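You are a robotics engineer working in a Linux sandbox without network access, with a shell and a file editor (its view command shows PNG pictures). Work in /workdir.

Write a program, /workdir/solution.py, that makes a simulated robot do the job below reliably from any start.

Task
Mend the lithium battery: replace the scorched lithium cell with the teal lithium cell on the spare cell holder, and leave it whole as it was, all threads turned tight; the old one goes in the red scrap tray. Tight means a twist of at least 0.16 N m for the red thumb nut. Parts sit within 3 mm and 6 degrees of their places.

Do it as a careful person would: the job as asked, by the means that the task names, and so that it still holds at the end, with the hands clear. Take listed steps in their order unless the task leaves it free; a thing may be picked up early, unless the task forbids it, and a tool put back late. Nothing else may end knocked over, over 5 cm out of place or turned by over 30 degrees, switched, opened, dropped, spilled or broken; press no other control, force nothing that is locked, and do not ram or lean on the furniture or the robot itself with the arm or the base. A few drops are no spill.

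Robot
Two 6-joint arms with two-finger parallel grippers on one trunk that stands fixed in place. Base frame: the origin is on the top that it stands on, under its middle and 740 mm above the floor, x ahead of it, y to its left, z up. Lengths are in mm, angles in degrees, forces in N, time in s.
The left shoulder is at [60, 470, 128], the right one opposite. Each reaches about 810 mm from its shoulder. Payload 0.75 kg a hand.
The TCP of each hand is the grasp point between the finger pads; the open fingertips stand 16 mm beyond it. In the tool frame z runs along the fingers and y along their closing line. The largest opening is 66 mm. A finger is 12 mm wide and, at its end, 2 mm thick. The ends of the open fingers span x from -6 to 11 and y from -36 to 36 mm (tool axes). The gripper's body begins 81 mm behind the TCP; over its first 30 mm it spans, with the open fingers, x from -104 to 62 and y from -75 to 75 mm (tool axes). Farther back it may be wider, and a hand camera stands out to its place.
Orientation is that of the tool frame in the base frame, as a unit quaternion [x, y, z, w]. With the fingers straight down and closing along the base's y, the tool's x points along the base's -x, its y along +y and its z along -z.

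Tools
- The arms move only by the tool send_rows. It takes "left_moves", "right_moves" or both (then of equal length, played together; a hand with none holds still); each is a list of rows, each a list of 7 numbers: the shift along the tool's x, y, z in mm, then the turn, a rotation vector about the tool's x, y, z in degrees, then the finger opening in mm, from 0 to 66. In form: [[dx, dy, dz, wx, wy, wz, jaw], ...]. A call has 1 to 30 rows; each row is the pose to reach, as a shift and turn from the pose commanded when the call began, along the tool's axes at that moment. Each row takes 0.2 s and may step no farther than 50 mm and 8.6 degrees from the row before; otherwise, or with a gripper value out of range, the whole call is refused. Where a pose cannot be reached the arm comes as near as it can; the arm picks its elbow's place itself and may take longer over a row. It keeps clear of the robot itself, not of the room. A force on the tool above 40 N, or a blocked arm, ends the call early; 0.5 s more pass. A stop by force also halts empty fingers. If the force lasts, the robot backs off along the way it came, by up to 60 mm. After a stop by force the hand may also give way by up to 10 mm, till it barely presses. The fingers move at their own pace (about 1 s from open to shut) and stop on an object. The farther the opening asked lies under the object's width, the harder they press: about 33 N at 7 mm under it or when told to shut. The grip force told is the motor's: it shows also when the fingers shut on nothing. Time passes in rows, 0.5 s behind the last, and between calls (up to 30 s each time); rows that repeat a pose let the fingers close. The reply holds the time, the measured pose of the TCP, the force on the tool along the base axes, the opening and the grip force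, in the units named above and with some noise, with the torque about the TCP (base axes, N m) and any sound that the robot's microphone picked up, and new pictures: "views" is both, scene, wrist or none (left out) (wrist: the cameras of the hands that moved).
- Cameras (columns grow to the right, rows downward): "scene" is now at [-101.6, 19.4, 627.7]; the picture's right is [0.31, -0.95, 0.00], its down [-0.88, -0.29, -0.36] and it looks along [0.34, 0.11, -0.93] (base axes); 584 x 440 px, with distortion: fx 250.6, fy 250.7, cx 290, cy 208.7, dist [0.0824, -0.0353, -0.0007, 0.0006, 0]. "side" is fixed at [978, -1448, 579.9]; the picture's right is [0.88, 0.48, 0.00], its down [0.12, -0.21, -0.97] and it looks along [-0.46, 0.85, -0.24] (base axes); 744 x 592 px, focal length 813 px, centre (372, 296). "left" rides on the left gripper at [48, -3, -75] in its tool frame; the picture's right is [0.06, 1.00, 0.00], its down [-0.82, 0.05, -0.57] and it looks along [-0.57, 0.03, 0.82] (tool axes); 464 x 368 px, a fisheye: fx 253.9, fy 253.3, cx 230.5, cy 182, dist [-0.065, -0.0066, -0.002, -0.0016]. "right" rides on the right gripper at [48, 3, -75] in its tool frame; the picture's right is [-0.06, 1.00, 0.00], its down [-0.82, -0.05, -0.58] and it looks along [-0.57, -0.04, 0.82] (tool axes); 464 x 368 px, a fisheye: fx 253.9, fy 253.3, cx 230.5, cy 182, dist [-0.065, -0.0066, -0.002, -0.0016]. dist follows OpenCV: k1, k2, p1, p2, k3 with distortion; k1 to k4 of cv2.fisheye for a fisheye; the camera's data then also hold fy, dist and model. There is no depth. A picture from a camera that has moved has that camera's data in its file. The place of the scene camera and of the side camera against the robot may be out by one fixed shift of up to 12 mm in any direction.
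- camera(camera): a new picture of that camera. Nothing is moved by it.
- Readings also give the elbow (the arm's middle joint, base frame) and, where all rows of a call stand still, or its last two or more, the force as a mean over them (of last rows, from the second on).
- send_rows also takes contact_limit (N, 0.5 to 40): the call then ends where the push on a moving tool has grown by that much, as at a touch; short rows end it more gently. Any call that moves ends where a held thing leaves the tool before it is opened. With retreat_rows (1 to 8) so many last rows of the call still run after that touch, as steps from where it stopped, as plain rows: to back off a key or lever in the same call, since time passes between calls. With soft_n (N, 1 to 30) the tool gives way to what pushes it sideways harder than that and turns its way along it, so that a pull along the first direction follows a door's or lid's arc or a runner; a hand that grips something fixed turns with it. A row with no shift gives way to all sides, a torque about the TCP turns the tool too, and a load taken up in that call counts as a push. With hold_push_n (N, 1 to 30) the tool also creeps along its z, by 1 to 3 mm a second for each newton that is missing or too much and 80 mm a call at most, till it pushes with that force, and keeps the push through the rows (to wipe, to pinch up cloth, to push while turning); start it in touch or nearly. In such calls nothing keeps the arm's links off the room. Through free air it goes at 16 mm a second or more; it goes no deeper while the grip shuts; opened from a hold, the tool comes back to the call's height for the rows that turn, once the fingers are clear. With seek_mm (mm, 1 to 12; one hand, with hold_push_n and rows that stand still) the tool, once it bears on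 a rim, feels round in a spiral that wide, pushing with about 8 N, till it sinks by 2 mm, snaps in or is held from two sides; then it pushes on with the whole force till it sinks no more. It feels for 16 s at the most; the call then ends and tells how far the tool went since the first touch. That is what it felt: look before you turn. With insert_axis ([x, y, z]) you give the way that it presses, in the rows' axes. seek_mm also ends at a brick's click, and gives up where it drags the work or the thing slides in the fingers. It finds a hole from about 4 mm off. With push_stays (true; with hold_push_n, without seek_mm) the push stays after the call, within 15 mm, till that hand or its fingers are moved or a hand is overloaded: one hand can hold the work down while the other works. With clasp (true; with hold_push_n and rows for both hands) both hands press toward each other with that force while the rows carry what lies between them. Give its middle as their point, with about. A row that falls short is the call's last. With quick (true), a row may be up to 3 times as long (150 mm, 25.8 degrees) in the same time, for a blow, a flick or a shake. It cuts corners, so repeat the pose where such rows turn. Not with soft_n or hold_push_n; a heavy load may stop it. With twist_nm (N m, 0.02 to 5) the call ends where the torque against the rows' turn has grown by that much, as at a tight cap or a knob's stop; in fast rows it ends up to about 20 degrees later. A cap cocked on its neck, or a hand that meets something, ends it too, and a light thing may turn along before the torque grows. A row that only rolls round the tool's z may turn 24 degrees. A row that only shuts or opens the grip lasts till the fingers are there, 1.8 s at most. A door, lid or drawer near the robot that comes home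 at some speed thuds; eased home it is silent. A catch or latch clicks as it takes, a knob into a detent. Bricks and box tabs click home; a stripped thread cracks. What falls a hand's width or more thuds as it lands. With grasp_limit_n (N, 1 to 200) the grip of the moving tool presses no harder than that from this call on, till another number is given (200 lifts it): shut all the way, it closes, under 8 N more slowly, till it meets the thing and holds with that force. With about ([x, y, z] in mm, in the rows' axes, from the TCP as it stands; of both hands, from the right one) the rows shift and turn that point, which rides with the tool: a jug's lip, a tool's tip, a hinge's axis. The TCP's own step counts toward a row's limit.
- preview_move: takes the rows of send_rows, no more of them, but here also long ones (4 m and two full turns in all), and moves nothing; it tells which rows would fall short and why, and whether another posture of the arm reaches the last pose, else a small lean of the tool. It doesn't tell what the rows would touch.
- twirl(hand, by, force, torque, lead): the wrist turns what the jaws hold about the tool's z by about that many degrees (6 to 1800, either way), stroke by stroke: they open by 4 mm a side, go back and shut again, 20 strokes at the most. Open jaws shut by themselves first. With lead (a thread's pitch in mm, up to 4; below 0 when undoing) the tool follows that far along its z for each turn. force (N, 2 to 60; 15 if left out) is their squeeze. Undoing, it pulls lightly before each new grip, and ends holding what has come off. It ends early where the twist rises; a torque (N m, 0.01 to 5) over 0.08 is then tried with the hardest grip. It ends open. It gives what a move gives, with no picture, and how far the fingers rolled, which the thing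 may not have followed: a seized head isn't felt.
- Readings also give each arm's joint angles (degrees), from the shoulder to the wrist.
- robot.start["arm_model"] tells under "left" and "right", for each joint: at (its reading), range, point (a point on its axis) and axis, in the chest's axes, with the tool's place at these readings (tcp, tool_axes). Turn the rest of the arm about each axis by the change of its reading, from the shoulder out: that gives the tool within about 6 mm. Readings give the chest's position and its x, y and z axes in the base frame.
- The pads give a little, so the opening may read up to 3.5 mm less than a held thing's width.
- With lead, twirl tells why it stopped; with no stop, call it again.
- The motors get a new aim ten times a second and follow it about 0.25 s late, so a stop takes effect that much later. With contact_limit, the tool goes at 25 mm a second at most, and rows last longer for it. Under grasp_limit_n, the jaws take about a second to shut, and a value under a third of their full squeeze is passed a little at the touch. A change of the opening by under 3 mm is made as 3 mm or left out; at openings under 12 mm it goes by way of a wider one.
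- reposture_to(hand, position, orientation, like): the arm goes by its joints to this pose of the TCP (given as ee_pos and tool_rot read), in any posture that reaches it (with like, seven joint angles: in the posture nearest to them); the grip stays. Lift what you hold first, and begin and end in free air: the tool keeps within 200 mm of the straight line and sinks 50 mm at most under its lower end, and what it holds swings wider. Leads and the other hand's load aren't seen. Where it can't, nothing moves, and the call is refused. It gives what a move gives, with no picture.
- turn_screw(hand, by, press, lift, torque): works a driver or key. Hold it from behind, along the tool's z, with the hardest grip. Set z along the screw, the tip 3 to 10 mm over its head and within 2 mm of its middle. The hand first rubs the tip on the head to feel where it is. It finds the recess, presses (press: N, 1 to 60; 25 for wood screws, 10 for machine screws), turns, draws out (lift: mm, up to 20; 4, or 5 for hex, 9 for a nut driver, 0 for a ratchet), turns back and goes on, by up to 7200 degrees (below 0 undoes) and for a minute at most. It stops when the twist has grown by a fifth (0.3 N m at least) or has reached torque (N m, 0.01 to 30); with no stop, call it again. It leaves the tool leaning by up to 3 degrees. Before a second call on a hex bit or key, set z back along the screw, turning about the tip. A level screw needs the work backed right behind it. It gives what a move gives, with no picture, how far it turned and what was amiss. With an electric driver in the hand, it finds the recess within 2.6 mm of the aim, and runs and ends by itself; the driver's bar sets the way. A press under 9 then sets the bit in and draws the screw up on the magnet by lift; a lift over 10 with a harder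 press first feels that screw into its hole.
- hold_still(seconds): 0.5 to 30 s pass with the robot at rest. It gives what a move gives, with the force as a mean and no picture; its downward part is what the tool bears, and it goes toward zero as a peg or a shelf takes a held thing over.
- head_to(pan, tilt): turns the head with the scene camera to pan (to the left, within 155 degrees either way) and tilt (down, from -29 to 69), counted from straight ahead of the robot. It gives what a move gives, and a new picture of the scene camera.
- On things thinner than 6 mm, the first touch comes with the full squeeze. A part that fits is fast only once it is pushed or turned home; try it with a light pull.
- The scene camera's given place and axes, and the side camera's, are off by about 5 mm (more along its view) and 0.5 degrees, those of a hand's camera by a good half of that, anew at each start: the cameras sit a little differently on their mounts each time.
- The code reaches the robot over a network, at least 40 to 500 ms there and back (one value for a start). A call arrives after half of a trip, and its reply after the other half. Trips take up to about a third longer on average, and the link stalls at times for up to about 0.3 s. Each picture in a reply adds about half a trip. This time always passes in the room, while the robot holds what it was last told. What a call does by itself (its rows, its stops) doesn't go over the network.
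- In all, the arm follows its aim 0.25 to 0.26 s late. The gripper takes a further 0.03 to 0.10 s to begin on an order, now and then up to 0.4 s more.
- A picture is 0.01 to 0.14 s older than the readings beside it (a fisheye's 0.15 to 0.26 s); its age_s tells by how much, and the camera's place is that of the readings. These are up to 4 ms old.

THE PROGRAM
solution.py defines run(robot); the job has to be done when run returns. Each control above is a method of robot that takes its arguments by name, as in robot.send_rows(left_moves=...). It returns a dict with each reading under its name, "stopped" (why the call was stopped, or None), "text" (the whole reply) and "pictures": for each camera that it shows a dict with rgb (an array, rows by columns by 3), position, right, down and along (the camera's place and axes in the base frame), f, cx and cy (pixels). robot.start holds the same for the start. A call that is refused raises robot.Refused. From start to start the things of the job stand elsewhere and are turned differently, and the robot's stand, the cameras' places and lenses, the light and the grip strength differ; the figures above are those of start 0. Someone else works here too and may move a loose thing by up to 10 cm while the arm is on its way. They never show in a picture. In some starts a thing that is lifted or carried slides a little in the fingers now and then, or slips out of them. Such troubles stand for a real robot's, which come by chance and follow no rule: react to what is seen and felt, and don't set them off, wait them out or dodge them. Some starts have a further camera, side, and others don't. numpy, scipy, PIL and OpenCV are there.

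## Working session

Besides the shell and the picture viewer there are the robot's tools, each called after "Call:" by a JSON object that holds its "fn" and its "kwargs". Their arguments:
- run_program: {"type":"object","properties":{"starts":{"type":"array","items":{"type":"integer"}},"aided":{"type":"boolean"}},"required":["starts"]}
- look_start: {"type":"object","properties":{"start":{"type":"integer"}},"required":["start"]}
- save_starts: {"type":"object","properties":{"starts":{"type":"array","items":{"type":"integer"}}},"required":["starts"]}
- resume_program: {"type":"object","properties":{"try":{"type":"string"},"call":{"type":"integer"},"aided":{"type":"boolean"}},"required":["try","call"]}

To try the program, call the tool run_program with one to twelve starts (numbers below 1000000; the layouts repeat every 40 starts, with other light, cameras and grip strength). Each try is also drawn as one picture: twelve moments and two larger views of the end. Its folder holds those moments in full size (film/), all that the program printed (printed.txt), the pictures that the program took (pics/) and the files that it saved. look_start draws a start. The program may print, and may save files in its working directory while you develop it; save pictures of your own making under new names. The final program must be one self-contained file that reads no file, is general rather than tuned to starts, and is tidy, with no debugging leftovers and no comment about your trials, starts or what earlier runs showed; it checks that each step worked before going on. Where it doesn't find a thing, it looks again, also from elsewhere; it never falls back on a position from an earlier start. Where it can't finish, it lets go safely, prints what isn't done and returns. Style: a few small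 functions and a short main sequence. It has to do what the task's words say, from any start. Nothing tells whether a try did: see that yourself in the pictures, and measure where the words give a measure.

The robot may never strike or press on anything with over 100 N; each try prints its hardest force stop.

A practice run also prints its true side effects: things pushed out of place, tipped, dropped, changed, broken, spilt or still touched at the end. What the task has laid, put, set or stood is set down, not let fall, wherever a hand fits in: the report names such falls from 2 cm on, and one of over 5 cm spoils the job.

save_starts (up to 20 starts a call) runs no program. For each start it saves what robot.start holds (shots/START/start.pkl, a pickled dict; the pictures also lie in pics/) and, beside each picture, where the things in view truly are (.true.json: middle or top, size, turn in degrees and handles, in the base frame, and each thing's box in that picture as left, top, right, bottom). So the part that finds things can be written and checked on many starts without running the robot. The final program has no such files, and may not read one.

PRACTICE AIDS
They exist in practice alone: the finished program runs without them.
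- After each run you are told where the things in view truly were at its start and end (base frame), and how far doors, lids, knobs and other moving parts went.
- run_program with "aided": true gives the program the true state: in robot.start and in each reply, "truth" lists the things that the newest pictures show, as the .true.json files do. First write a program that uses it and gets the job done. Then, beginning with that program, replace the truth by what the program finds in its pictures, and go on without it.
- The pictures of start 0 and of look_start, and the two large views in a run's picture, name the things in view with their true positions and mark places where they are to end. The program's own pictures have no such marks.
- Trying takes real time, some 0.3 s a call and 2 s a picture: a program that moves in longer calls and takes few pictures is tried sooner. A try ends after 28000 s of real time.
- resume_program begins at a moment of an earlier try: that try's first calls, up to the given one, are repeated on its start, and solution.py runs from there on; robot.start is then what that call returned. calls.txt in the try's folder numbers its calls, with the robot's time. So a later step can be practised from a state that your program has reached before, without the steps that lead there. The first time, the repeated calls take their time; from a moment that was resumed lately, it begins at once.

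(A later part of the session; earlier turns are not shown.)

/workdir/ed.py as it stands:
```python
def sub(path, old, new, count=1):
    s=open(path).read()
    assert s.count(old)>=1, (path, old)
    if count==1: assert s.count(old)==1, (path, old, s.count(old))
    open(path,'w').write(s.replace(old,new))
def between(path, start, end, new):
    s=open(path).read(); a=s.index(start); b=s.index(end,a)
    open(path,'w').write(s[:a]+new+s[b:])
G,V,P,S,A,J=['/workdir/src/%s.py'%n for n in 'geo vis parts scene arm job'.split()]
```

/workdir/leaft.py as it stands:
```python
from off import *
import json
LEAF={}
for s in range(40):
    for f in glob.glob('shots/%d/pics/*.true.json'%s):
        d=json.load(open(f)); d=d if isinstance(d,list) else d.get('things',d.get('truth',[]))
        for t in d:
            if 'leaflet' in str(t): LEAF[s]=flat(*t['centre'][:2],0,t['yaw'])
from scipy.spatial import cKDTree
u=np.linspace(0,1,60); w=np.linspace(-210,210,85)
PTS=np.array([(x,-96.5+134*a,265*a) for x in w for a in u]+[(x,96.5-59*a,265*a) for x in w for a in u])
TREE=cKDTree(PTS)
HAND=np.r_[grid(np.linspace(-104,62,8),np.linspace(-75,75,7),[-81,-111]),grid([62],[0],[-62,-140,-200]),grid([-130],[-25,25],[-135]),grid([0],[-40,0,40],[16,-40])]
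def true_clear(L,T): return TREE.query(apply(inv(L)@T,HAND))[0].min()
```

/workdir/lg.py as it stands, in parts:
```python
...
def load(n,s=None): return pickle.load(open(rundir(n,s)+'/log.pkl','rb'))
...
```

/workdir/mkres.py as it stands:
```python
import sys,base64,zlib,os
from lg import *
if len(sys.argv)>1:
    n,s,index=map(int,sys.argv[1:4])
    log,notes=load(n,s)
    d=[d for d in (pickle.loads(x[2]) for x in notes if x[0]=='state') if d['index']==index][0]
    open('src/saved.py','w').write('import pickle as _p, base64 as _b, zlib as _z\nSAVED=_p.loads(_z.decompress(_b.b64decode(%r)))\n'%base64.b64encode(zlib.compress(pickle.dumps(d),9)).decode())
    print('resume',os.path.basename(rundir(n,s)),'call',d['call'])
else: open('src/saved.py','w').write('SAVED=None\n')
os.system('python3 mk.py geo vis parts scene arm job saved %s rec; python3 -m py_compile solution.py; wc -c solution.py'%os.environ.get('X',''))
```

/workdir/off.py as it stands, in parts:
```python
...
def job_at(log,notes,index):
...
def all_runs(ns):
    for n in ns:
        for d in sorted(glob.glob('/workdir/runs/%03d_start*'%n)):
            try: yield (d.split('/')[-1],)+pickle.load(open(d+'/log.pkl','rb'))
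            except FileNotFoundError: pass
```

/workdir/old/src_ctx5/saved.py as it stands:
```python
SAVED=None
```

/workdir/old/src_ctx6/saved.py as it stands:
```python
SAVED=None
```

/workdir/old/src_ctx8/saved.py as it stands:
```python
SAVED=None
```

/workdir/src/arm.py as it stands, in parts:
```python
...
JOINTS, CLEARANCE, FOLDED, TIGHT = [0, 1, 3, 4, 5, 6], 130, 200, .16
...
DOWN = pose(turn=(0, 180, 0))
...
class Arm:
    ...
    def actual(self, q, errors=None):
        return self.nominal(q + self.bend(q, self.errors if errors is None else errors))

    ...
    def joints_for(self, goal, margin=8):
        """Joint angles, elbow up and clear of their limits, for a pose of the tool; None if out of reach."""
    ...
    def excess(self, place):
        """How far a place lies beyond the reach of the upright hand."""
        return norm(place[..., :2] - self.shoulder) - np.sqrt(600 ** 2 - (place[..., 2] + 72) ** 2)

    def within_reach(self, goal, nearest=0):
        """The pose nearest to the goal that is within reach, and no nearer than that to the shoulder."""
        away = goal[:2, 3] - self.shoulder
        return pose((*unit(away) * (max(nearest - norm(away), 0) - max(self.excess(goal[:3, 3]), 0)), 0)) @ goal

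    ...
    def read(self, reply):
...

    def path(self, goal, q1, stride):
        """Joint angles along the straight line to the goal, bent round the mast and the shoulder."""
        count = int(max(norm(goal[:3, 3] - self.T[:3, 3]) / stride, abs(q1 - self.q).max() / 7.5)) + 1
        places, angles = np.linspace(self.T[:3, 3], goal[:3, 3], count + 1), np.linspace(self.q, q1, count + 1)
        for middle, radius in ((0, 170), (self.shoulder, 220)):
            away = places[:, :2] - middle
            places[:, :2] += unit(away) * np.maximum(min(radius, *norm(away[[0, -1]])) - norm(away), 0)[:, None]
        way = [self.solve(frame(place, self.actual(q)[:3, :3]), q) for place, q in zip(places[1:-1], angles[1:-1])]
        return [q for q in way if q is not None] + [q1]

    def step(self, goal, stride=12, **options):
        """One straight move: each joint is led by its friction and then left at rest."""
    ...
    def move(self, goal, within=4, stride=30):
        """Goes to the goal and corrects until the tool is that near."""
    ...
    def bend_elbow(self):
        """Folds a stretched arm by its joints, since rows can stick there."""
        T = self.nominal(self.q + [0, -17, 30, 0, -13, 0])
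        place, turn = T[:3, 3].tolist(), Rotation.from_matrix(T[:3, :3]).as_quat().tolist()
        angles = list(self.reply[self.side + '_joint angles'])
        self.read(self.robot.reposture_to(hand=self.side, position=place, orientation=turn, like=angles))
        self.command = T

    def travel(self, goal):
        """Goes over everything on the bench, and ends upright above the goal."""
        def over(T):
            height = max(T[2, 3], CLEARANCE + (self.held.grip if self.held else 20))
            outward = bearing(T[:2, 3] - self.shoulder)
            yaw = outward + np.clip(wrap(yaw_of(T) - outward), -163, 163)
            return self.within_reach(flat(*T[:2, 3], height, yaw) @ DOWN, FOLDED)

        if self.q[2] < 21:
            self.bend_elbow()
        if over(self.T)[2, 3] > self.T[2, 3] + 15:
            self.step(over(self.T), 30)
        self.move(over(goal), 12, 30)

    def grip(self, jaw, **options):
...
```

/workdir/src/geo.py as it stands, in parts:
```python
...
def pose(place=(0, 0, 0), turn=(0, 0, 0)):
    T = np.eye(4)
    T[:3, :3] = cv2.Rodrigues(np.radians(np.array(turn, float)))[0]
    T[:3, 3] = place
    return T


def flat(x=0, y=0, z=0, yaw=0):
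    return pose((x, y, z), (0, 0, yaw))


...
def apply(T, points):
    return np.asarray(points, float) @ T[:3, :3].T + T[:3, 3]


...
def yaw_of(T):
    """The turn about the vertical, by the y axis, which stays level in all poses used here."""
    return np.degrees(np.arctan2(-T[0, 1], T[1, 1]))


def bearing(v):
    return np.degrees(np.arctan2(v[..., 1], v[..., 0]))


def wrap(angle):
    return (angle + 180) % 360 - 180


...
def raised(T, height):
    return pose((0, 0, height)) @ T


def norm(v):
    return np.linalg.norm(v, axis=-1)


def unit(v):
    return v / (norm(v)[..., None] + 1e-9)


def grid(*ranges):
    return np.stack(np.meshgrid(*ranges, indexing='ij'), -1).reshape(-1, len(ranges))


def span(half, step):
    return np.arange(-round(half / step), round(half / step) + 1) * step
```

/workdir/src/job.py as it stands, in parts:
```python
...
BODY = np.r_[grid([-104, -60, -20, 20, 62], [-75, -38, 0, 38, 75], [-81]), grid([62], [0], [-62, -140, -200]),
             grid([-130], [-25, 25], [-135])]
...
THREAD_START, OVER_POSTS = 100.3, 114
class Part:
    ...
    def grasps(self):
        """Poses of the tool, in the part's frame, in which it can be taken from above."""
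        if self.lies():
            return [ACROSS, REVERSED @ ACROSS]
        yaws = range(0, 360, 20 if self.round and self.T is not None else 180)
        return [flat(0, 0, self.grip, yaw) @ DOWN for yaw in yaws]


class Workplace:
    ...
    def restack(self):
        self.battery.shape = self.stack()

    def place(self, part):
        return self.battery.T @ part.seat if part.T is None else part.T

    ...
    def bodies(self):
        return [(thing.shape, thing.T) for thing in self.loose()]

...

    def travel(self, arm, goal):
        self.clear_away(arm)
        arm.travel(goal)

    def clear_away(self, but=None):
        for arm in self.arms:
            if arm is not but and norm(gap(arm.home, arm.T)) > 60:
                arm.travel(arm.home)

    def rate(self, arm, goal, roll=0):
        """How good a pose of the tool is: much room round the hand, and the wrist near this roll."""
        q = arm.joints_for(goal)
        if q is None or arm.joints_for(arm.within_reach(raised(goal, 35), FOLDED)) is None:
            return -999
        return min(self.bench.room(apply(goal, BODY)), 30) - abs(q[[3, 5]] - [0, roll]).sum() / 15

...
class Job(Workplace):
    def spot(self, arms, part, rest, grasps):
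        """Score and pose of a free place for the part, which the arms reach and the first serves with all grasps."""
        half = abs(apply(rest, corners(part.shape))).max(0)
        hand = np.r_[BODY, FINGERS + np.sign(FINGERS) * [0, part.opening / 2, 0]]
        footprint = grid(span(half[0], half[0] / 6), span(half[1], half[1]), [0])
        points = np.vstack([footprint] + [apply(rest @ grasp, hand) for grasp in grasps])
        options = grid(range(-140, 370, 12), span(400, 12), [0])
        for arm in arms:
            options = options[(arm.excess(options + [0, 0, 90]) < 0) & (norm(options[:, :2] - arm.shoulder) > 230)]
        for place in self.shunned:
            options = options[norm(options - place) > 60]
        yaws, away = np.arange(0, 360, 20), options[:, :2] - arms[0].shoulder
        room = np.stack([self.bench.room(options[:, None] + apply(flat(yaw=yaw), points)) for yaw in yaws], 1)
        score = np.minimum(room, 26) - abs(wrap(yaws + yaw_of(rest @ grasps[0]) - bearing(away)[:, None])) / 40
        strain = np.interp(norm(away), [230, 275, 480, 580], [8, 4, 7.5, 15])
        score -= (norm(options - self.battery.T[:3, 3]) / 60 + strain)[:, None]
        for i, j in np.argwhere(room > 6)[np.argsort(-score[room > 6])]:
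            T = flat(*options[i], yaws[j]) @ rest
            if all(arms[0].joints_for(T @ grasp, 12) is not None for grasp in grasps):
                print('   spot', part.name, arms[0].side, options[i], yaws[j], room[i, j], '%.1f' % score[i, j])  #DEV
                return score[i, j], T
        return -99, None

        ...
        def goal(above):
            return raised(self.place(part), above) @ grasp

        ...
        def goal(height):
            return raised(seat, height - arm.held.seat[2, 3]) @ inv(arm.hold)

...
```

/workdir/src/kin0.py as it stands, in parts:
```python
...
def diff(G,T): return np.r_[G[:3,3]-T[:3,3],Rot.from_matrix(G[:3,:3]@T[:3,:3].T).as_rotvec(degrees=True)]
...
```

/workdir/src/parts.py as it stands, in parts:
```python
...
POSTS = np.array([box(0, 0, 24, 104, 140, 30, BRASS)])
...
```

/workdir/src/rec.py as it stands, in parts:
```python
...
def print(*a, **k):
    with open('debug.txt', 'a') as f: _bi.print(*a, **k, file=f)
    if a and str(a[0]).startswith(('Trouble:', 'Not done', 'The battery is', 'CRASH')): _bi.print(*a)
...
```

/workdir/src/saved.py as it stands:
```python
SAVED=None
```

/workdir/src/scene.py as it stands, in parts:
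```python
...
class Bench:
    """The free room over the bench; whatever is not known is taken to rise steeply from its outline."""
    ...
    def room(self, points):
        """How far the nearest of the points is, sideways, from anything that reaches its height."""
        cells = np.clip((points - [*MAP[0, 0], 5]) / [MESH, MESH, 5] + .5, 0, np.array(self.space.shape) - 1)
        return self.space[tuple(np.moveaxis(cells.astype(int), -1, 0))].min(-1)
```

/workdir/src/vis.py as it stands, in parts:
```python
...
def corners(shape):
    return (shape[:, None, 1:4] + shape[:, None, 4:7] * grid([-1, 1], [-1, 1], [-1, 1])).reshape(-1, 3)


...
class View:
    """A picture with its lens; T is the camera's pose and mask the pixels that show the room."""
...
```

```bash
cd /workdir && cp -r src old/src_ctx9 && python3 - <<'E'
from ed import *
sub(A,'''    def path(self, goal, q1, stride):
        """Joint angles along the straight line to the goal, bent round the mast and the shoulder."""
        count = int(max(norm(goal[:3, 3] - self.T[:3, 3]) / stride, abs(q1 - self.q).max() / 7.5)) + 1
        places, angles = np.linspace(self.T[:3, 3], goal[:3, 3], count + 1), np.linspace(self.q, q1, count + 1)
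        for middle, radius in ((0, 170), (self.shoulder, 220)):
            away = places[:, :2] - middle
            places[:, :2] += unit(away) * np.maximum(min(radius, *norm(away[[0, -1]])) - norm(away), 0)[:, None]
        way =''','''    def course(self, start, end, count):
        """Places along the straight line between two, bent round the mast and the shoulder."""
        places = np.linspace(start, end, count + 1)
        for middle, radius in ((0, 170), (self.shoulder, 220)):
            away = places[:, :2] - middle
            places[:, :2] += unit(away) * np.maximum(min(radius, *norm(away[[0, -1]])) - norm(away), 0)[:, None]
        return places

    def path(self, goal, q1, stride):
        """Joint angles along the course to the goal."""
        count = int(max(norm(goal[:3, 3] - self.T[:3, 3]) / stride, abs(q1 - self.q).max() / 7.5)) + 1
        places, angles = self.course(self.T[:3, 3], goal[:3, 3], count), np.linspace(self.q, q1, count + 1)
        way =''')
sub(A,'''    def travel(self, goal):
        """Goes over everything on the bench, and ends upright above the goal."""
        def over(T):
            height = max(T[2, 3], CLEARANCE + (self.held.grip if self.held else 20))
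            outward = bearing(T[:2, 3] - self.shoulder)
            yaw = outward + np.clip(wrap(yaw_of(T) - outward), -163, 163)
            return self.within_reach(flat(*T[:2, 3], height, yaw) @ DOWN, FOLDED)

        if self.q[2] < 21:
            self.bend_elbow()
        if over(self.T)[2, 3] > self.T[2, 3] + 15:
            self.step(over(self.T), 30)
        self.move(over(goal), 12, 30)
''','''    def over(self, T):
        """The upright pose above T in which the hand and its load clear the battery."""
        height = max(T[2, 3], CLEARANCE + (self.held.grip if self.held else 20))
        outward = bearing(T[:2, 3] - self.shoulder)
        yaw = outward + np.clip(wrap(yaw_of(T) - outward), -163, 163)
        return self.within_reach(flat(*T[:2, 3], height, yaw) @ DOWN, FOLDED)

    def travel(self, goal):
        """Goes over the things on the bench, and ends upright above the goal."""
        if self.q[2] < 21:
            self.bend_elbow()
        if self.over(self.T)[2, 3] > self.T[2, 3] + 15:
            self.step(self.over(self.T), 30)
        self.move(self.over(goal), 12, 30)
''')
E
cat > trav3.py <<'E'
from leaft import *
import sys
data=[]
for name,log,notes in all_runs([int(a) for a in sys.argv[1:]]):
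    job=job_at(log,notes,1); L=LEAF.get(int(name.split('start')[1])%40)
    if job is None: continue
    bench=None
    for x in notes:
        if x[0]=='survey':
            v=View(pic(log,x[1],'scene'),x[2]); pend=(v,x[3]); bench=None
        if x[0]=='step' and x[1]>20:
            arm=job.arms[x[2]=='right']; q0,q1=x[3],x[4]
            A,B=arm.actual(q0),arm.actual(q1)
            if norm(A[:2,3]-B[:2,3])<60 or B[2,3]>320: continue
            if bench is None: bench=np.clip(Bench(*pend).space[...,44:],-250,250).astype(np.int16)
            data.append((name,x[1],arm,q0,q1,bench,L))
for d in data: d[2].robot=None; d[2].reply=None
pickle.dump(data,open('/tmp/trav3_%s.pkl'%sys.argv[1],'wb'))
E
(python3 trav3.py 61 59 54 &  python3 trav3.py 60 57 55; wait); ls -la /tmp/trav3*
```

```text
-rw-r--r-- 1 agent agent 624606870 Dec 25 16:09 /tmp/trav3_60.pkl
-rw-r--r-- 1 agent agent 582000612 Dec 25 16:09 /tmp/trav3_61.pkl
```

```bash
cd /workdir && cat > trav4.py <<'E'
from leaft import *
import sys,copy
WANT,K,GAIN=[float(a) for a in sys.argv[2:5]]
data=pickle.load(open('/tmp/trav3_%s.pkl'%sys.argv[1],'rb'))
def way_of(arm,q0,goal):
    arm.q,arm.T=q0,arm.actual(q0); q1=arm.joints_for(goal,1)
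    if q1 is None: return None,None
    return [arm.T]+[arm.actual(q) for q in arm.path(goal,q1,30)],q1
rows=[]
for name,i,arm,q0,q1,space,L in data:
    b=Bench.__new__(Bench); b.space=np.concatenate([np.zeros(space.shape[:2]+(44,),np.int16),space],-1)
    A,B=arm.actual(q0),arm.actual(q1); start,end=A[:3,3],B[:3,3]
    def risk(via):
        way=np.r_[arm.course(start,via,10),arm.course(via,end,10)]+[0,0,81]
        return norm(np.diff(way,axis=0))@(1+(np.maximum(WANT-b.room(way[1:,None]),0)/K)**2)
    vias=(start+end)/2+grid(span(120,30),span(120,30),[0])
    vias=vias[(arm.excess(vias)<0)&(norm(vias[:,:2]-arm.shoulder)>220)&(norm(vias[:,:2])>170)]
    if not len(vias): continue
    via=min(vias,key=risk); r0,r1=risk(start),risk(via)
    way=arm.course(start,end,20)+[0,0,81]; r0=norm(np.diff(way,axis=0))@(1+(np.maximum(WANT-b.room(way[1:,None]),0)/K)**2)
    det=r1<r0-GAIN
    c0=c1=999
    if L is not None:
        w,_=way_of(arm,q0,B)
        if w is None: continue
        c0=c1=min(true_clear(L,T) for T in w)
        if det:
            arm.held=None
            w1,qv=way_of(arm,q0,arm.over(pose(via-start)@A)); w2,_=way_of(arm,qv,B)
            c1=min(true_clear(L,T) for T in w1+w2)
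    rows.append((name,i,arm.side,start.round(),end.round(),via.round(),det,r0,r1,c0,c1))
pickle.dump(rows,open('v/trav4%s.pkl'%sys.argv[1],'wb'))
E
cat > trav5.py <<'E'
import pickle,sys
R=pickle.load(open('v/trav461.pkl','rb'))+pickle.load(open('v/trav460.pkl','rb'))
R.sort(key=lambda r:min(r[-2:]))
for r in R[:int(sys.argv[1])]: print(*r[:7],'risk %.0f %.0f true %.0f %.0f'%r[7:])
print(len(R),'detours',sum(r[6] for r in R),'of them with true>50:',sum(r[6] and r[-2]>50 for r in R), 'reversed',sum(r[6] and r[-2]==999 for r in R))
E
(python3 trav4.py 61 150 25 100 & python3 trav4.py 60 150 25 100; wait); python3 trav5.py 30
```

```text
061_start1072 274 right [ 365. -270.  147.] [153.  54. 149.] [ 199. -228.  148.] True risk 3915 1226 true 1 1
054_start1014 153 right [  66. -181.  155.] [ 328. -396.  155.] [ 287. -408.  155.] True risk 511 399 true 3 9
059_start1054 131 right [  67. -183.  162.] [ 329. -396.  162.] [ 288. -379.  162.] False risk 456 376 true 3 3
057_start1043 193 right [193. -23. 146.] [ 316. -372.  149.] [ 225. -317.  147.] True risk 943 413 true 5 14
057_start1043 271 right [ 313. -373.  148.] [234.  14. 149.] [ 214. -299.  148.] True risk 1359 446 true 5 34
059_start1054 345 right [ 327. -395.  160.] [ 112. -236.  162.] [ 279. -376.  161.] False risk 347 305 true 6 6
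054_start1014 311 right [  69. -180.  149.] [ 305. -387.  150.] [ 277. -373.  149.] False risk 435 386 true 7 7
059_start1054 333 right [  68. -179.  149.] [ 304. -388.  150.] [ 276. -374.  150.] False risk 392 366 true 8 8
054_start1014 323 right [ 328. -397.  155.] [  97. -218.  155.] [ 302. -397.  155.] False risk 422 344 true 8 8
061_start1072 179 right [186. -10. 145.] [ 304. -336.  149.] [ 185. -233.  147.] True risk 1333 387 true 10 37
055_start1032 186 right [184.  -3. 144.] [ 304. -336.  149.] [ 154. -200.  146.] True risk 1466 413 true 10 37
057_start1043 202 right [ 314. -374.  150.] [161. -51. 150.] [ 237. -333.  150.] True risk 659 420 true 14 39
055_start1027 265 left [292. 217. 146.] [208. -15. 149.] [160. 161. 148.] True risk 1796 535 true 16 35
057_start1038 312 right [ 362. -397.  154.] [190. -91. 155.] [ 246. -304.  155.] True risk 760 370 true 16 50
061_start1078 309 right [ 362. -397.  155.] [190. -90. 155.] [ 246. -303.  155.] True risk 799 370 true 16 50
061_start1075 151 right [246. -23. 150.] [ 328. -396.  155.] [ 227. -299.  152.] True risk 1255 486 true 20 31
061_start1078 156 right [144. -76. 153.] [ 364. -395.  155.] [ 284. -355.  154.] True risk 626 407 true 21 53
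057_start1038 156 right [144. -76. 153.] [ 364. -395.  155.] [ 254. -296.  154.] True risk 597 402 true 21 35
061_start1075 289 right [ 327. -398.  152.] [201. -28. 155.] [ 234. -333.  153.] True risk 853 442 true 22 63
055_start1032 260 right [179. -16. 147.] [ 282. -345.  150.] [ 170. -210.  149.] True risk 943 378 true 25 56
061_start1072 250 right [181. -17. 149.] [ 280. -345.  150.] [ 170. -211.  150.] True risk 825 371 true 25 57
055_start1027 178 left [160.  10. 146.] [292. 216. 149.] [196. 203. 147.] True risk 975 376 true 25 36
055_start1032 195 right [ 305. -339.  149.] [142.  10. 150.] [ 194. -225.  149.] True risk 1186 681 true 26 36
057_start1043 258 right [203. -29. 148.] [ 291. -363.  150.] [ 217. -286.  149.] True risk 649 369 true 26 27
055_start1035 178 right [246. -17. 143.] [ 317. -396.  149.] [ 251. -327.  146.] True risk 943 447 true 26 32
055_start1032 274 right [ 303. -338.  151.] [134.  13. 149.] [ 219. -283.  150.] True risk 1179 785 true 26 40
055_start1032 347 right [253. -33. 148.] [184.  -7. 148.] [189. -20. 148.] False risk 341 325 true 26 26
061_start1072 188 right [ 303. -339.  149.] [144.   7. 150.] [ 193. -226.  150.] True risk 1065 651 true 27 38
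057_start1068 332 right [ 327. -397.  159.] [185.  -7. 162.] [ 226. -322.  161.] True risk 1250 517 true 27 51
060_start1060 371 right [222. -13. 146.] [146.  -3. 146.] [184.  -8. 146.] False risk 245 245 true 29 29
2144 detours 507 of them with true>50: 469 reversed 120
```

```bash
cd /workdir && sed -i 's/space\[...,44:\]/space[...,26:]/; s/,-250,250).astype(np.int16)/,-127,250).astype(np.int16)/' trav3.py && sed -i 's/+(44,)/+(26,)/; s/+\[0,0,81\]//g' trav4.py && python3 - <<'E'
import re
s=open('trav3.py').read()
s=s.replace("np.clip(Bench(*pend).space[...,26:],-127,250).astype(np.int16)","np.clip(Bench(*pend).space[...,26:],0,250).astype(np.uint8)")
open('trav3.py','w').write(s)
E
(python3 trav3.py 61 59 54 &  python3 trav3.py 60 57 55; wait); (python3 trav4.py 61 140 20 250 & python3 trav4.py 60 140 20 250; wait); python3 trav5.py 30
```

```text
061_start1072 274 right [ 365. -270.  147.] [153.  54. 149.] [ 169. -228.  148.] True risk 6256 1698 true 1 1
054_start1014 153 right [  66. -181.  155.] [ 328. -396.  155.] [ 287. -408.  155.] True risk 729 474 true 3 9
059_start1054 131 right [  67. -183.  162.] [ 329. -396.  162.] [ 288. -409.  162.] False risk 656 455 true 3 3
057_start1043 193 right [193. -23. 146.] [ 316. -372.  149.] [ 195. -287.  147.] True risk 1809 469 true 5 19
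057_start1043 271 right [ 313. -373.  148.] [234.  14. 149.] [ 184. -269.  148.] True risk 2544 500 true 5 34
059_start1054 345 right [ 327. -395.  160.] [ 112. -236.  162.] [ 309. -406.  161.] False risk 479 372 true 6 6
054_start1014 311 right [  69. -180.  149.] [ 305. -387.  150.] [ 277. -403.  149.] False risk 614 489 true 7 7
059_start1054 333 right [  68. -179.  149.] [ 304. -388.  150.] [ 276. -404.  150.] False risk 531 451 true 8 8
054_start1014 323 right [ 328. -397.  155.] [  97. -218.  155.] [ 272. -397.  155.] False risk 605 433 true 8 8
061_start1072 179 right [186. -10. 145.] [ 304. -336.  149.] [ 185. -233.  147.] True risk 2143 410 true 10 37
055_start1032 186 right [184.  -3. 144.] [ 304. -336.  149.] [ 154. -230.  146.] True risk 2367 418 true 10 37
057_start1043 202 right [ 314. -374.  150.] [161. -51. 150.] [ 237. -333.  150.] True risk 1076 423 true 14 39
055_start1027 265 left [292. 217. 146.] [208. -15. 149.] [130. 191. 148.] True risk 2963 686 true 16 35
057_start1038 312 right [ 362. -397.  154.] [190. -91. 155.] [ 216. -274.  155.] True risk 1334 381 true 16 48
061_start1078 309 right [ 362. -397.  155.] [190. -90. 155.] [ 216. -273.  155.] True risk 1409 387 true 16 47
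061_start1075 151 right [246. -23. 150.] [ 328. -396.  155.] [ 167. -269.  152.] True risk 2006 596 true 20 34
061_start1078 156 right [144. -76. 153.] [ 364. -395.  155.] [ 254. -325.  154.] True risk 934 405 true 21 49
057_start1038 156 right [144. -76. 153.] [ 364. -395.  155.] [ 254. -326.  154.] True risk 975 406 true 21 49
061_start1075 289 right [ 327. -398.  152.] [201. -28. 155.] [ 234. -333.  153.] True risk 1348 504 true 22 63
055_start1032 260 right [179. -16. 147.] [ 282. -345.  150.] [ 170. -210.  149.] True risk 1485 376 true 25 56
061_start1072 250 right [181. -17. 149.] [ 280. -345.  150.] [ 170. -211.  150.] True risk 1283 371 true 25 57
055_start1027 178 left [160.  10. 146.] [292. 216. 149.] [196. 233. 147.] True risk 1585 413 true 25 36
055_start1032 195 right [ 305. -339.  149.] [142.  10. 150.] [ 194. -255.  149.] True risk 1719 664 true 26 40
057_start1043 258 right [203. -29. 148.] [ 291. -363.  150.] [ 187. -286.  149.] True risk 1184 401 true 26 28
055_start1035 178 right [246. -17. 143.] [ 317. -396.  149.] [ 221. -297.  146.] True risk 1545 538 true 26 37
055_start1032 274 right [ 303. -338.  151.] [134.  13. 149.] [ 189. -253.  150.] True risk 1645 804 true 26 40
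055_start1032 347 right [253. -33. 148.] [184.  -7. 148.] [189. -20. 148.] False risk 523 495 true 26 26
061_start1072 188 right [ 303. -339.  149.] [144.   7. 150.] [ 193. -256.  150.] True risk 1532 639 true 27 40
057_start1068 332 right [ 327. -397.  159.] [185.  -7. 162.] [ 226. -322.  161.] True risk 2063 632 true 27 51
060_start1060 371 right [222. -13. 146.] [146.  -3. 146.] [184.  -8. 146.] False risk 310 310 true 29 29
2144 detours 250 of them with true>50: 212 reversed 59
```

```bash
cd /workdir && python3 - <<'E'
import pickle,numpy as np
R=pickle.load(open('v/trav461.pkl','rb'))+pickle.load(open('v/trav460.pkl','rb'))
D=[r for r in R if r[6] and r[-2]>50]
for r in D[::5]: print(*r[:6],'risk %.0f %.0f true %.0f %.0f'%r[7:])
for g in (250,400,600):
  for ratio in (1,.7,.55):
    sel=[r for r in R if r[8]<min(r[7]-g,r[7]*ratio)]
    print(g,ratio,len(sel),sum(r[-2]>50 for r in sel),sum(r[-2]<30 for r in sel),'of',sum(r[-2]<30 for r in R))
print('worse:',[(r[0],r[1],round(r[-2]),round(r[-1])) for r in R if r[6] and r[-1]<r[-2]-10 and r[-1]<60])
E
```

```text
061_start1057 34 left [233. 376. 325.] [197. 189. 230.] [ 95. 252. 278.] risk 3535 2715 true 176 176
061_start1070 202 left [136. -82. 155.] [108. 217. 150.] [212. -23. 153.] risk 639 384 true 999 999
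061_start1072 346 right [  -9. -207.  160.] [136.  60. 162.] [183.  47. 161.] risk 1286 608 true 131 111
061_start1073 257 right [169.  56. 147.] [113. -74. 150.] [171. -69. 148.] risk 744 375 true 175 169
061_start1078 30 left [232. 377. 332.] [236. 267. 230.] [144. 262. 281.] risk 3712 3397 true 120 120
061_start1081 30 left [230. 377. 335.] [227. 177. 230.] [109. 217. 283.] risk 3532 2764 true 144 144
059_start1046 289 left [111. -85. 151.] [146.  54. 149.] [219. -45. 150.] risk 812 406 true 155 91
059_start1048 166 left [233. 377. 333.] [215.  42. 150.] [134. 240. 241.] risk 806 479 true 118 118
059_start1050 316 right [ 312. -378.  184.] [236. -36. 184.] [ 244. -327.  184.] risk 1129 522 true 57 77
059_start1052 31 right [ 230. -376.  334.] [  26. -200.  230.] [  38. -198.  282.] risk 3233 2476 true 999 999
059_start1053 82 left [232. 372. 331.] [100.   8. 150.] [256.  70. 240.] risk 1529 1240 true 245 162
059_start1056 32 left [230. 374. 332.] [247. 256. 230.] [118. 255. 281.] risk 3706 3443 true 191 191
054_start1012 213 right [139.  32. 187.] [   6. -192.  190.] [192. -20. 189.] risk 1319 517 true 999 999
054_start1013 112 left [115.  28. 148.] [ 16. 205. 149.] [185.  87. 149.] risk 1367 531 true 256 211
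054_start1016 25 right [182.  50. 191.] [222.   1. 246.] [172.  25. 219.] risk 2272 1915 true 224 224
054_start1018 38 left [236. 373. 330.] [235.  92. 150.] [145. 233. 240.] risk 1070 460 true 112 112
054_start1019 105 right [127.  -5. 144.] [ 111. -193.  149.] [179. -39. 147.] risk 758 384 true 999 999
054_start1020 30 left [231. 375. 331.] [195. 194. 230.] [ 93. 224. 281.] risk 3741 3231 true 124 124
054_start1020 289 right [ -78. -231.  181.] [152.   9. 184.] [ 157. -141.  182.] risk 1207 640 true 102 95
054_start1020 438 right [ -11. -208.  147.] [132. -31. 150.] [ 151. -120.  148.] risk 1200 506 true 127 118
054_start1023 32 right [ 230. -371.  336.] [  16. -176.  230.] [  33. -184.  283.] risk 3535 2488 true 999 999
060_start1057 180 left [232. 373. 331.] [209.   7. 150.] [131. 220. 240.] risk 753 484 true 122 122
060_start1058 141 left [230. 371. 331.] [230.  30. 150.] [140. 230. 240.] risk 834 494 true 118 118
060_start1059 220 right [ 209. -262.  182.] [130.  68. 184.] [199.  23. 183.] risk 774 471 true 999 999
060_start1060 133 right [145.  -7. 158.] [  -8. -204.  162.] [ 158. -136.  160.] risk 1015 439 true 101 97
060_start1061 30 left [231. 375. 331.] [251. 236. 230.] [121. 245. 280.] risk 3450 2807 true 134 134
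060_start1062 30 left [232. 374. 334.] [280. 298. 230.] [166. 276. 282.] risk 3847 3445 true 109 109
060_start1063 323 right [ -91. -337.  225.] [150. -88. 230.] [ 149. -152.  228.] risk 2828 2367 true 999 999
060_start1064 65 left [112.  24. 147.] [100. 192. 149.] [196.  48. 148.] risk 844 495 true 999 999
060_start1065 188 right [192. -95. 146.] [ -20. -144.  149.] [  26. -209.  148.] risk 768 357 true 133 133
060_start1067 34 right [ 232. -377.  333.] [ 204. -233.  230.] [ 158. -245.  282.] risk 629 356 true 104 106
060_start1069 112 right [104.  -8. 145.] [ 111. -193.  150.] [198. -40. 147.] risk 1162 633 true 999 999
057_start1036 31 left [232. 376. 333.] [258. 188. 230.] [125. 192. 282.] risk 3441 3099 true 141 141
057_start1038 285 right [110.  86. 155.] [194. -92. 149.] [182.  57. 152.] risk 692 346 true 127 127
057_start1042 30 left [229. 373. 332.] [199. 217. 230.] [ 94. 235. 281.] risk 3692 3425 true 177 179
057_start1042 329 left [ -8. 207. 161.] [117.  71. 162.] [144. 139. 162.] risk 776 377 true 166 153
057_start1044 182 right [ 242. -116.  146.] [ -20. -144.  149.] [  -9. -190.  147.] risk 703 371 true 107 107
057_start1068 71 right [ 98. -38. 146.] [  16. -205.  149.] [ 177. -122.  148.] risk 1462 679 true 205 143
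055_start1024 209 right [117. -20. 181.] [ -14. -163.  190.] [ 171. -152.  186.] risk 1962 713 true 999 999
055_start1026 25 left [273. -24. 190.] [312.  28. 246.] [232.  32. 218.] risk 1194 889 true 144 144
055_start1029 370 right [ 111. -195.  149.] [117.  21. 150.] [204.   3. 149.] risk 1326 592 true 999 999
055_start1032 199 left [235. 371. 328.] [190.   7. 150.] [152. 159. 239.] risk 818 476 true 97 97
055_start1034 41 left [236. 373. 329.] [256.  95. 150.] [156. 264. 240.] risk 958 404 true 112 112
250 1 250 212 23 of 30
250 0.7 195 157 23 of 30
250 0.55 139 107 22 of 30
400 1 150 118 22 of 30
400 0.7 112 80 22 of 30
400 0.55 103 72 22 of 30
600 1 78 55 20 of 30
600 0.7 58 35 20 of 30
600 0.55 55 32 20 of 30
worse: []
```

```bash
cd /workdir && rm /tmp/trav3_*; python3 - <<'E'
from ed import *
sub(J,'''    def travel(self, arm, goal):
        self.clear_away(arm)
        arm.travel(goal)
''','''    def risk(self, arm, *stops):
        """The length of a hand's way; stretches that pass near something tall, other than the mast, count more."""
        way = np.vstack([arm.course(start, end, 10) for start, end in zip(stops, stops[1:])])
        nearness = np.maximum(140 - self.bench.room(way[1:, None]), 0) * (norm(way[1:, :2]) > 185)
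        return norm(np.diff(way, axis=0)) @ (1 + (nearness / 20) ** 2)

    def travel(self, arm, goal):
        """Takes a hand to above a pose, by a detour if that is much safer than the straight way."""
        self.clear_away(arm)
        start, end = arm.over(arm.T)[:3, 3], arm.over(goal)[:3, 3]
        vias = (start + end) / 2 + grid(span(120, 30), span(120, 30), [0])
        vias = vias[(arm.excess(vias) < 0) & (norm(vias[:, :2] - arm.shoulder) > 220) & (norm(vias[:, :2]) > 170)]
        via = min(vias, key=lambda via: self.risk(arm, start, via, end), default=start)
        if 2 * self.risk(arm, start, via, end) < self.risk(arm, start, end):
            print('   detour', start, via, end, '%.0f %.0f' % (self.risk(arm, start, via, end), self.risk(arm, start, end)))  #DEV
            arm.travel(pose(via - arm.T[:3, 3]) @ arm.T)
        arm.travel(goal)
''')
sub(J,'''        score -= (norm(options - self.battery.T[:3, 3]) / 60 + strain)[:, None]
''','''        risks = [self.risk(arms[0], *np.array([self.battery.T[:3, 3], option]) + [0, 0, 150]) for option in options]
        score -= (np.divide(risks, 60) + strain)[:, None]
''')
E
cat > spotsim.py <<'E'
from leaft import *
import sys,builtins
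JJ.print=lambda *a,**k:None
done=set(); out={}
for name,log,notes in all_runs([61,60,59,57,55,54]):
    lay=int(name.split('start')[1])%40
    if lay in done or lay%2!=int(sys.argv[1]): continue
    done.add(lay); L=LEAF.get(lay)
    s1=[x for x in notes if x[0]=='state'][0][1]
    x=[x for x in notes if x[0]=='survey' and x[1]>=s1][0]
    view=View(pic(log,x[1],'scene'),x[2])
    for mode in ('old','new'):
        job=job_at(log,notes,1); job.robot=None
        if mode=='old': job.risk=lambda arm,a,b: norm(a-b)
        txt=''
        for part in job.nuts+job.layers[::-1]:
            job.bench=Bench(view,job.bodies()+[(POSTS,job.battery.T)])
            def merit(arm):
                excess = arm.excess(job.place(part)[:3, 3] * [1, 1, 0] + [0, 0, OVER_POSTS + 28])
                room = job.spot([arm], part, np.eye(4), part.grasps()[:1])[0] if excess < 0 else -999
                return min(room, 12) - excess / 20
            arm=max(job.arms,key=merit); ex=arm.excess(job.place(part)[:3, 3] * [1, 1, 0] + [0, 0, OVER_POSTS + 28])
            g=max(part.grasps(),key=lambda g:job.rate(arm,job.place(part)@g)); A=arm.over(job.place(part)@g)
            sc,T=job.spot([arm],part,np.eye(4),[g])
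            if T is None: txt+=' NONE'; continue
            c=999
            if L is not None:
                q0=arm.joints_for(A,1); B=arm.over(T@g); q1=arm.joints_for(B,1); arm.q,arm.T=q0,A
                c=min(true_clear(L,P) for P in [arm.actual(q) for q in arm.path(B,q1,30)]+[T@g,raised(T@g,50)])
            room=job.bench.room(np.r_[apply(T@g,BODY),apply(T,corners(part.shape))*[1,1,0]])
            txt+=' | %s%4.0f (%4.0f,%4.0f) r%2.0f c%3.0f'%(arm.side[0],ex,T[0,3],T[1,3],min(room,99),c)
            part.T=T; job.restack()
        builtins.print('%2d %s%s'%(lay,mode,txt),flush=True)
E
(python3 spotsim.py 0 > v/ss0.txt & python3 spotsim.py 1 > v/ss1.txt; wait); cat v/ss0.txt v/ss1.txt | sort -s -n -k1,1 | awk '{k=$0; sub(/old|new/,"",k); if ($2=="old") {p=$0; pk=k} else if (k!=pk) {print p; print $0} else print $1,"same"}'
```

```text
0 same
 1 old | r -60 ( 100,-192) r32 c 90 | r-180 ( 100,-120) r26 c139 | r-120 (  16,-204) r30 c118 | r-120 ( 316,-372) r32 c 27 | r-120 ( 148, -12) r30 c115
 1 new | r -60 ( 100,-192) r32 c 90 | r-180 ( 100,-120) r26 c139 | r-120 (  28,-204) r34 c120 | r-120 ( 148, -12) r30 c115 | r-120 ( 136,-240) r26 c108
 2 old | l-122 (  76, 192) r34 c117 | r-110 ( 112,-180) r30 c130 | l -95 (  -8, 204) r28 c117 | r -63 ( 160,-204) r31 c 64 | r -63 (  52,-192) r32 c116
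 2 new | l-122 (  76, 192) r34 c117 | r-110 ( 112,-192) r42 c129 | l -95 (  -8, 204) r28 c117 | r -63 ( 184,-192) r32 c 43 | r -63 (  40,-192) r26 c116
 3 old | l-103 ( 112, 192) r49 c171 | r-119 ( 112,-192) r28 c117 | r -92 ( 184,-216) r26 c 95 | r -92 (  52,-192) r32 c158 | r -92 ( 316,-372) r35 c  5
 3 new | l-103 ( 112, 192) r49 c171 | r-119 ( 112,-192) r28 c117 | r -92 ( 184,-216) r26 c 95 | r -92 (  52,-192) r32 c158 | l -51 (  40, 192) r26 c138
 4 old | r-103 (  76,-192) r32 c102 | r-222 (  16,-204) r30 c168 | r-163 ( 136, -72) r26 c136 | r-163 ( 340,-396) r26 c 26 | r-163 ( -32,-240) r24 c134
 4 new | r-103 (  76,-192) r32 c102 | r-222 (  16,-204) r30 c168 | r-163 ( 136, -72) r26 c136 | r-163 ( 328,-396) r34 c 45 | r-163 ( -20,-144) r24 c124
5 same
6 same
 7 old | l-149 (  76, 192) r34 c114 | l -80 ( 136, 192) r28 c122 | l-117 (  16, 216) r24 c151 | r -24 ( 112,-192) r50 c122 | r -24 ( 196,-192) r32 c 76
 7 new | l-149 (  76, 192) r34 c114 | l -80 ( 136, 192) r28 c122 | l-117 (  76, 132) r30 c150 | l-117 (  64, 240) r30 c150 | r -24 ( 112,-192) r50 c122
 8 old | l-145 (  76, 192) r30 c160 | r -58 ( 124,-180) r37 c108 | l -89 (  -8, 204) r28 c127 | l -89 ( 136, -60) r26 c119 | r -31 (  -8,-204) r28 c145
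 8 new | l-145 (  76, 192) r30 c160 | r -58 ( 124,-180) r37 c108 | l -89 (  -8, 204) r28 c127 | l -89 ( 136, -60) r26 c119 | r -31 (  64,-204) r28 c142
9 same
10 same
11 same
12 old | l-162 ( 184, 216) r29 c999 | r-114 ( 124,-192) r30 c999 | l-103 (  64, 192) r26 c999 | l-103 ( 244, 204) r31 c999 | r -63 ( 184,-216) r38 c999
12 new | l-162 ( 184, 216) r29 c999 | r-114 ( 124,-192) r30 c999 | l-103 (  64, 192) r26 c999 | l-103 ( 232, 264) r32 c999 | r -63 ( 184,-216) r38 c999
13 old | l-189 (  64, 192) r26 c231 | l-114 (  16, 216) r26 c239 | l-154 ( 292,  96) r34 c 51 | l-154 ( 100, 240) r28 c213 | l-154 ( 244, -24) r26 c 61
13 new | l-189 (  64, 192) r26 c231 | l-114 ( 112, 216) r26 c228 | l-154 ( 292,  96) r34 c 51 | l-154 ( 244, -24) r26 c 57 | l-154 (  16, 228) r20 c214
14 old | r-228 ( 148, -36) r26 c115 | r-304 ( 208, -60) r26 c 36 | r-270 ( 328,-396) r35 c  3 | r-270 ( 172,-252) r29 c 36 | r-270 ( 208,  12) r30 c 62
14 new | r-228 ( 148, -36) r26 c115 | r-304 ( 208, -60) r26 c 36 | r-270 ( 160,-240) r26 c 48 | r-270 ( 304,-396) r39 c 11 | r-270 ( 208,  12) r30 c 62
15 old | l-170 (  64, 192) r26 c133 | r -94 ( 100,-192) r29 c117 | l-122 (  -8, 204) r28 c110 | l-122 ( 100, 228) r26 c110 | r -35 (  -8,-204) r28 c118
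15 new | l-170 (  88, 192) r34 c131 | r -94 ( 100,-192) r29 c117 | l-122 (  -8, 204) r28 c110 | r -35 (  40,-192) r26 c114 | r -35 ( -32,-204) r35 c114
16 old | l-161 ( 160, 204) r28 c169 | r -63 ( 112,-180) r42 c188 | l-112 (  76, 192) r30 c205 | l-112 (   4, 204) r26 c209 | l-112 ( 124, -84) r31 c186
16 new | l-161 ( 160, 204) r28 c169 | r -63 ( 112,-192) r50 c188 | l-112 (  76, 192) r30 c205 | l-112 (   4, 204) r26 c209 | l-112 ( 124, -84) r31 c186
17 same
18 old | l-122 (  88, 192) r38 c133 | r-112 (  88,-180) r26 c145 | l -68 (  -8, 204) r28 c140 | l -68 ( 100, 108) r29 c129 | r -54 (  -8,-204) r28 c141
18 new | l-122 (  88, 192) r38 c133 | r-112 (  88,-180) r26 c145 | l -68 (  16, 204) r30 c139 | r -54 (  16,-204) r30 c141 | r -54 ( 148,-144) r30 c131
19 same
20 old | l-122 (  76, 192) r34 c 85 | r-148 (  -8,-204) r28 c141 | r -90 ( 124,-204) r30 c 90 | r -90 (  52,-192) r26 c102 | l -75 (  -8, 204) r28 c114
20 new | l-122 (  76, 192) r34 c 85 | r-148 ( 160,-216) r26 c 54 | r -90 (  76,-192) r30 c102 | r -90 (  -8,-204) r28 c103 | l -75 (  -8, 204) r28 c114
21 old | l-142 ( 100, 204) r28 c183 | r-139 (  52,-192) r26 c211 | l -85 (  28, 204) r34 c200 | l -85 ( 160, 216) r30 c156 | l -85 ( 280,  36) r24 c 25
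21 new | l-142 ( 100, 204) r28 c183 | r-139 ( 172,-216) r29 c112 | l -85 (  28, 204) r34 c200 | l -85 ( 160, 216) r30 c156 | l -85 ( 280,  36) r24 c 25
22 same
23 old | l-277 ( 196,  36) r26 c999 | l-186 ( 148, -12) r28 c999 | l-234 ( 208, 288) r28 c999 | l-234 ( 244,  12) r24 c999 | l-234 ( -20, 156) r18 c999
23 new | l-277 ( 196,  36) r26 c999 | l-186 ( 148, -12) r28 c999 | l-234 ( 208, 288) r28 c999 | l-234 ( 220, -24) r34 c999 | l-234 ( -20, 156) r18 c999
24 same
25 old | r-137 (  76,-192) r30 c147 | r-178 (  16,-204) r30 c112 | r-162 ( 316,-372) r35 c 27 | r-162 ( -32,-228) r28 c151 | r-162 ( 124,-240) r32 c123
25 new | r-137 (  76,-192) r30 c147 | r-178 (  16,-204) r30 c112 | r-162 ( 124,-240) r34 c129 | r-162 ( -32,-228) r28 c151 | r-162 ( 268,-360) r28 c 31
26 same
27 old | l-133 (  64, 192) r28 c104 | r-128 ( 100,-192) r29 c106 | l -89 (  -8, 204) r28 c116 | l -89 ( 124, 204) r33 c 74 | l -89 ( 292, 216) r30 c 12
27 new | l-133 (  64, 192) r28 c104 | r-128 ( 100,-192) r29 c106 | l -89 (  -8, 204) r28 c116 | l -89 ( 124, 204) r33 c 74 | r -71 (  40,-192) r26 c 97
28 old | r-131 (   4,-204) r28 c184 | r-170 (  76,-192) r34 c142 | r-154 ( 124,-240) r39 c126 | r-154 ( 316,-396) r26 c 33 | r-154 ( 220,  48) r26 c 34
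28 new | r-131 (  16,-204) r30 c184 | r-170 (  76,-192) r34 c142 | r-154 ( 124,-240) r39 c126 | r-154 ( 208,  48) r28 c 47 | r-154 (  28,-144) r20 c140
29 same
30 old | l-284 ( 208,  72) r26 c999 | l-226 ( 148,  24) r32 c999 | l-260 ( 244, 324) r24 c999 | l-260 ( 220,  12) r31 c999 | l-260 ( 136, -84) r29 c999
30 new | l-284 ( 208,  72) r26 c999 | l-226 ( 148,  24) r32 c999 | l-260 ( 220,   0) r32 c999 | l-260 ( 244, 324) r24 c999 | l-260 ( 124, -96) r26 c999
31 old | l-170 ( 148, 204) r33 c127 | l -81 (  64, 204) r26 c135 | l-128 ( 280,  72) r20 c 38 | l-128 (  16, 216) r20 c177 | l-128 ( 136, -84) r26 c127
31 new | l-170 ( 148, 204) r33 c127 | l -81 (  64, 204) r26 c135 | l-128 ( 280,  72) r20 c 38 | l-128 (  28, 240) r28 c174 | l-128 ( 136, -84) r26 c127
32 old | l-109 ( 112, 192) r36 c 94 | r-143 (  52,-192) r26 c124 | r -84 ( 124,-204) r38 c 94 | r -84 (  -8,-204) r28 c105 | r -84 ( 304,-336) r28 c 11
32 new | l-109 ( 112, 192) r36 c 94 | r-143 (  52,-192) r26 c124 | r -84 ( 124,-204) r38 c 94 | r -84 (  -8,-204) r28 c105 | l -63 (  52, 192) r32 c113
33 same
34 old | l-125 (  88, 192) r38 c140 | r-100 ( 112,-192) r50 c176 | l -92 (  -8, 204) r28 c174 | l -92 ( 112, 120) r26 c164 | r -44 (  52,-192) r32 c150
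34 new | l-125 (  88, 192) r38 c140 | r-100 ( 112,-192) r50 c176 | l -92 (  16, 204) r30 c174 | l -92 ( 124, 144) r26 c165 | r -44 (  52,-192) r32 c150
35 old | l -82 ( 112, 192) r50 c171 | r-138 ( 100,-192) r32 c159 | r -82 ( 160,-156) r34 c150 | r -82 (  40,-192) r26 c164 | r -82 ( 328,-396) r29 c 18
35 new | l -82 ( 112, 192) r50 c171 | r-138 ( 100,-192) r32 c159 | r -82 ( 160,-156) r34 c150 | r -82 (  40,-192) r26 c164 | r -82 ( 136,  72) r26 c165
36 same
37 old | l-164 (  76, 192) r29 c147 | r -73 ( 112,-192) r50 c110 | l-107 (  -8, 204) r28 c125 | l-107 ( 124, 228) r26 c100 | l-107 ( 136, -96) r29 c107
37 new | l-164 (  76, 192) r29 c147 | r -73 ( 112,-192) r50 c110 | l-107 (   4, 204) r28 c124 | l-107 ( 124, 228) r26 c100 | l-107 ( 136, -96) r29 c107
38 old | r -99 (  16,-204) r24 c168 | r-219 ( 304,-348) r26 c 31 | r-159 ( 364,-396) r34 c 26 | r-159 ( 136,-252) r28 c116 | r-159 ( 112,  96) r28 c147
38 new | r -99 (  16,-204) r24 c168 | r-219 ( 196,-264) r24 c 41 | r-159 ( 280,-360) r26 c 23 | r-159 (  76,-240) r25 c177 | r-159 ( 112,  96) r28 c147
39 old | l-150 (  64, 192) r30 c170 | r -95 ( 112,-180) r42 c175 | l-115 (  -8, 204) r28 c165 | r -41 (  52,-192) r32 c165 | r -41 ( 208,-132) r30 c 68
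39 new | l-150 (  64, 192) r30 c170 | r -95 ( 112,-180) r42 c175 | l-115 (  -8, 204) r28 c165 | r -41 ( 208,-132) r30 c 71 | r -41 (  52,-192) r32 c165
```

```bash
cd /workdir && python3 mkres.py && python3 -m py_compile solution.py
```

```text
75027 solution.py
```

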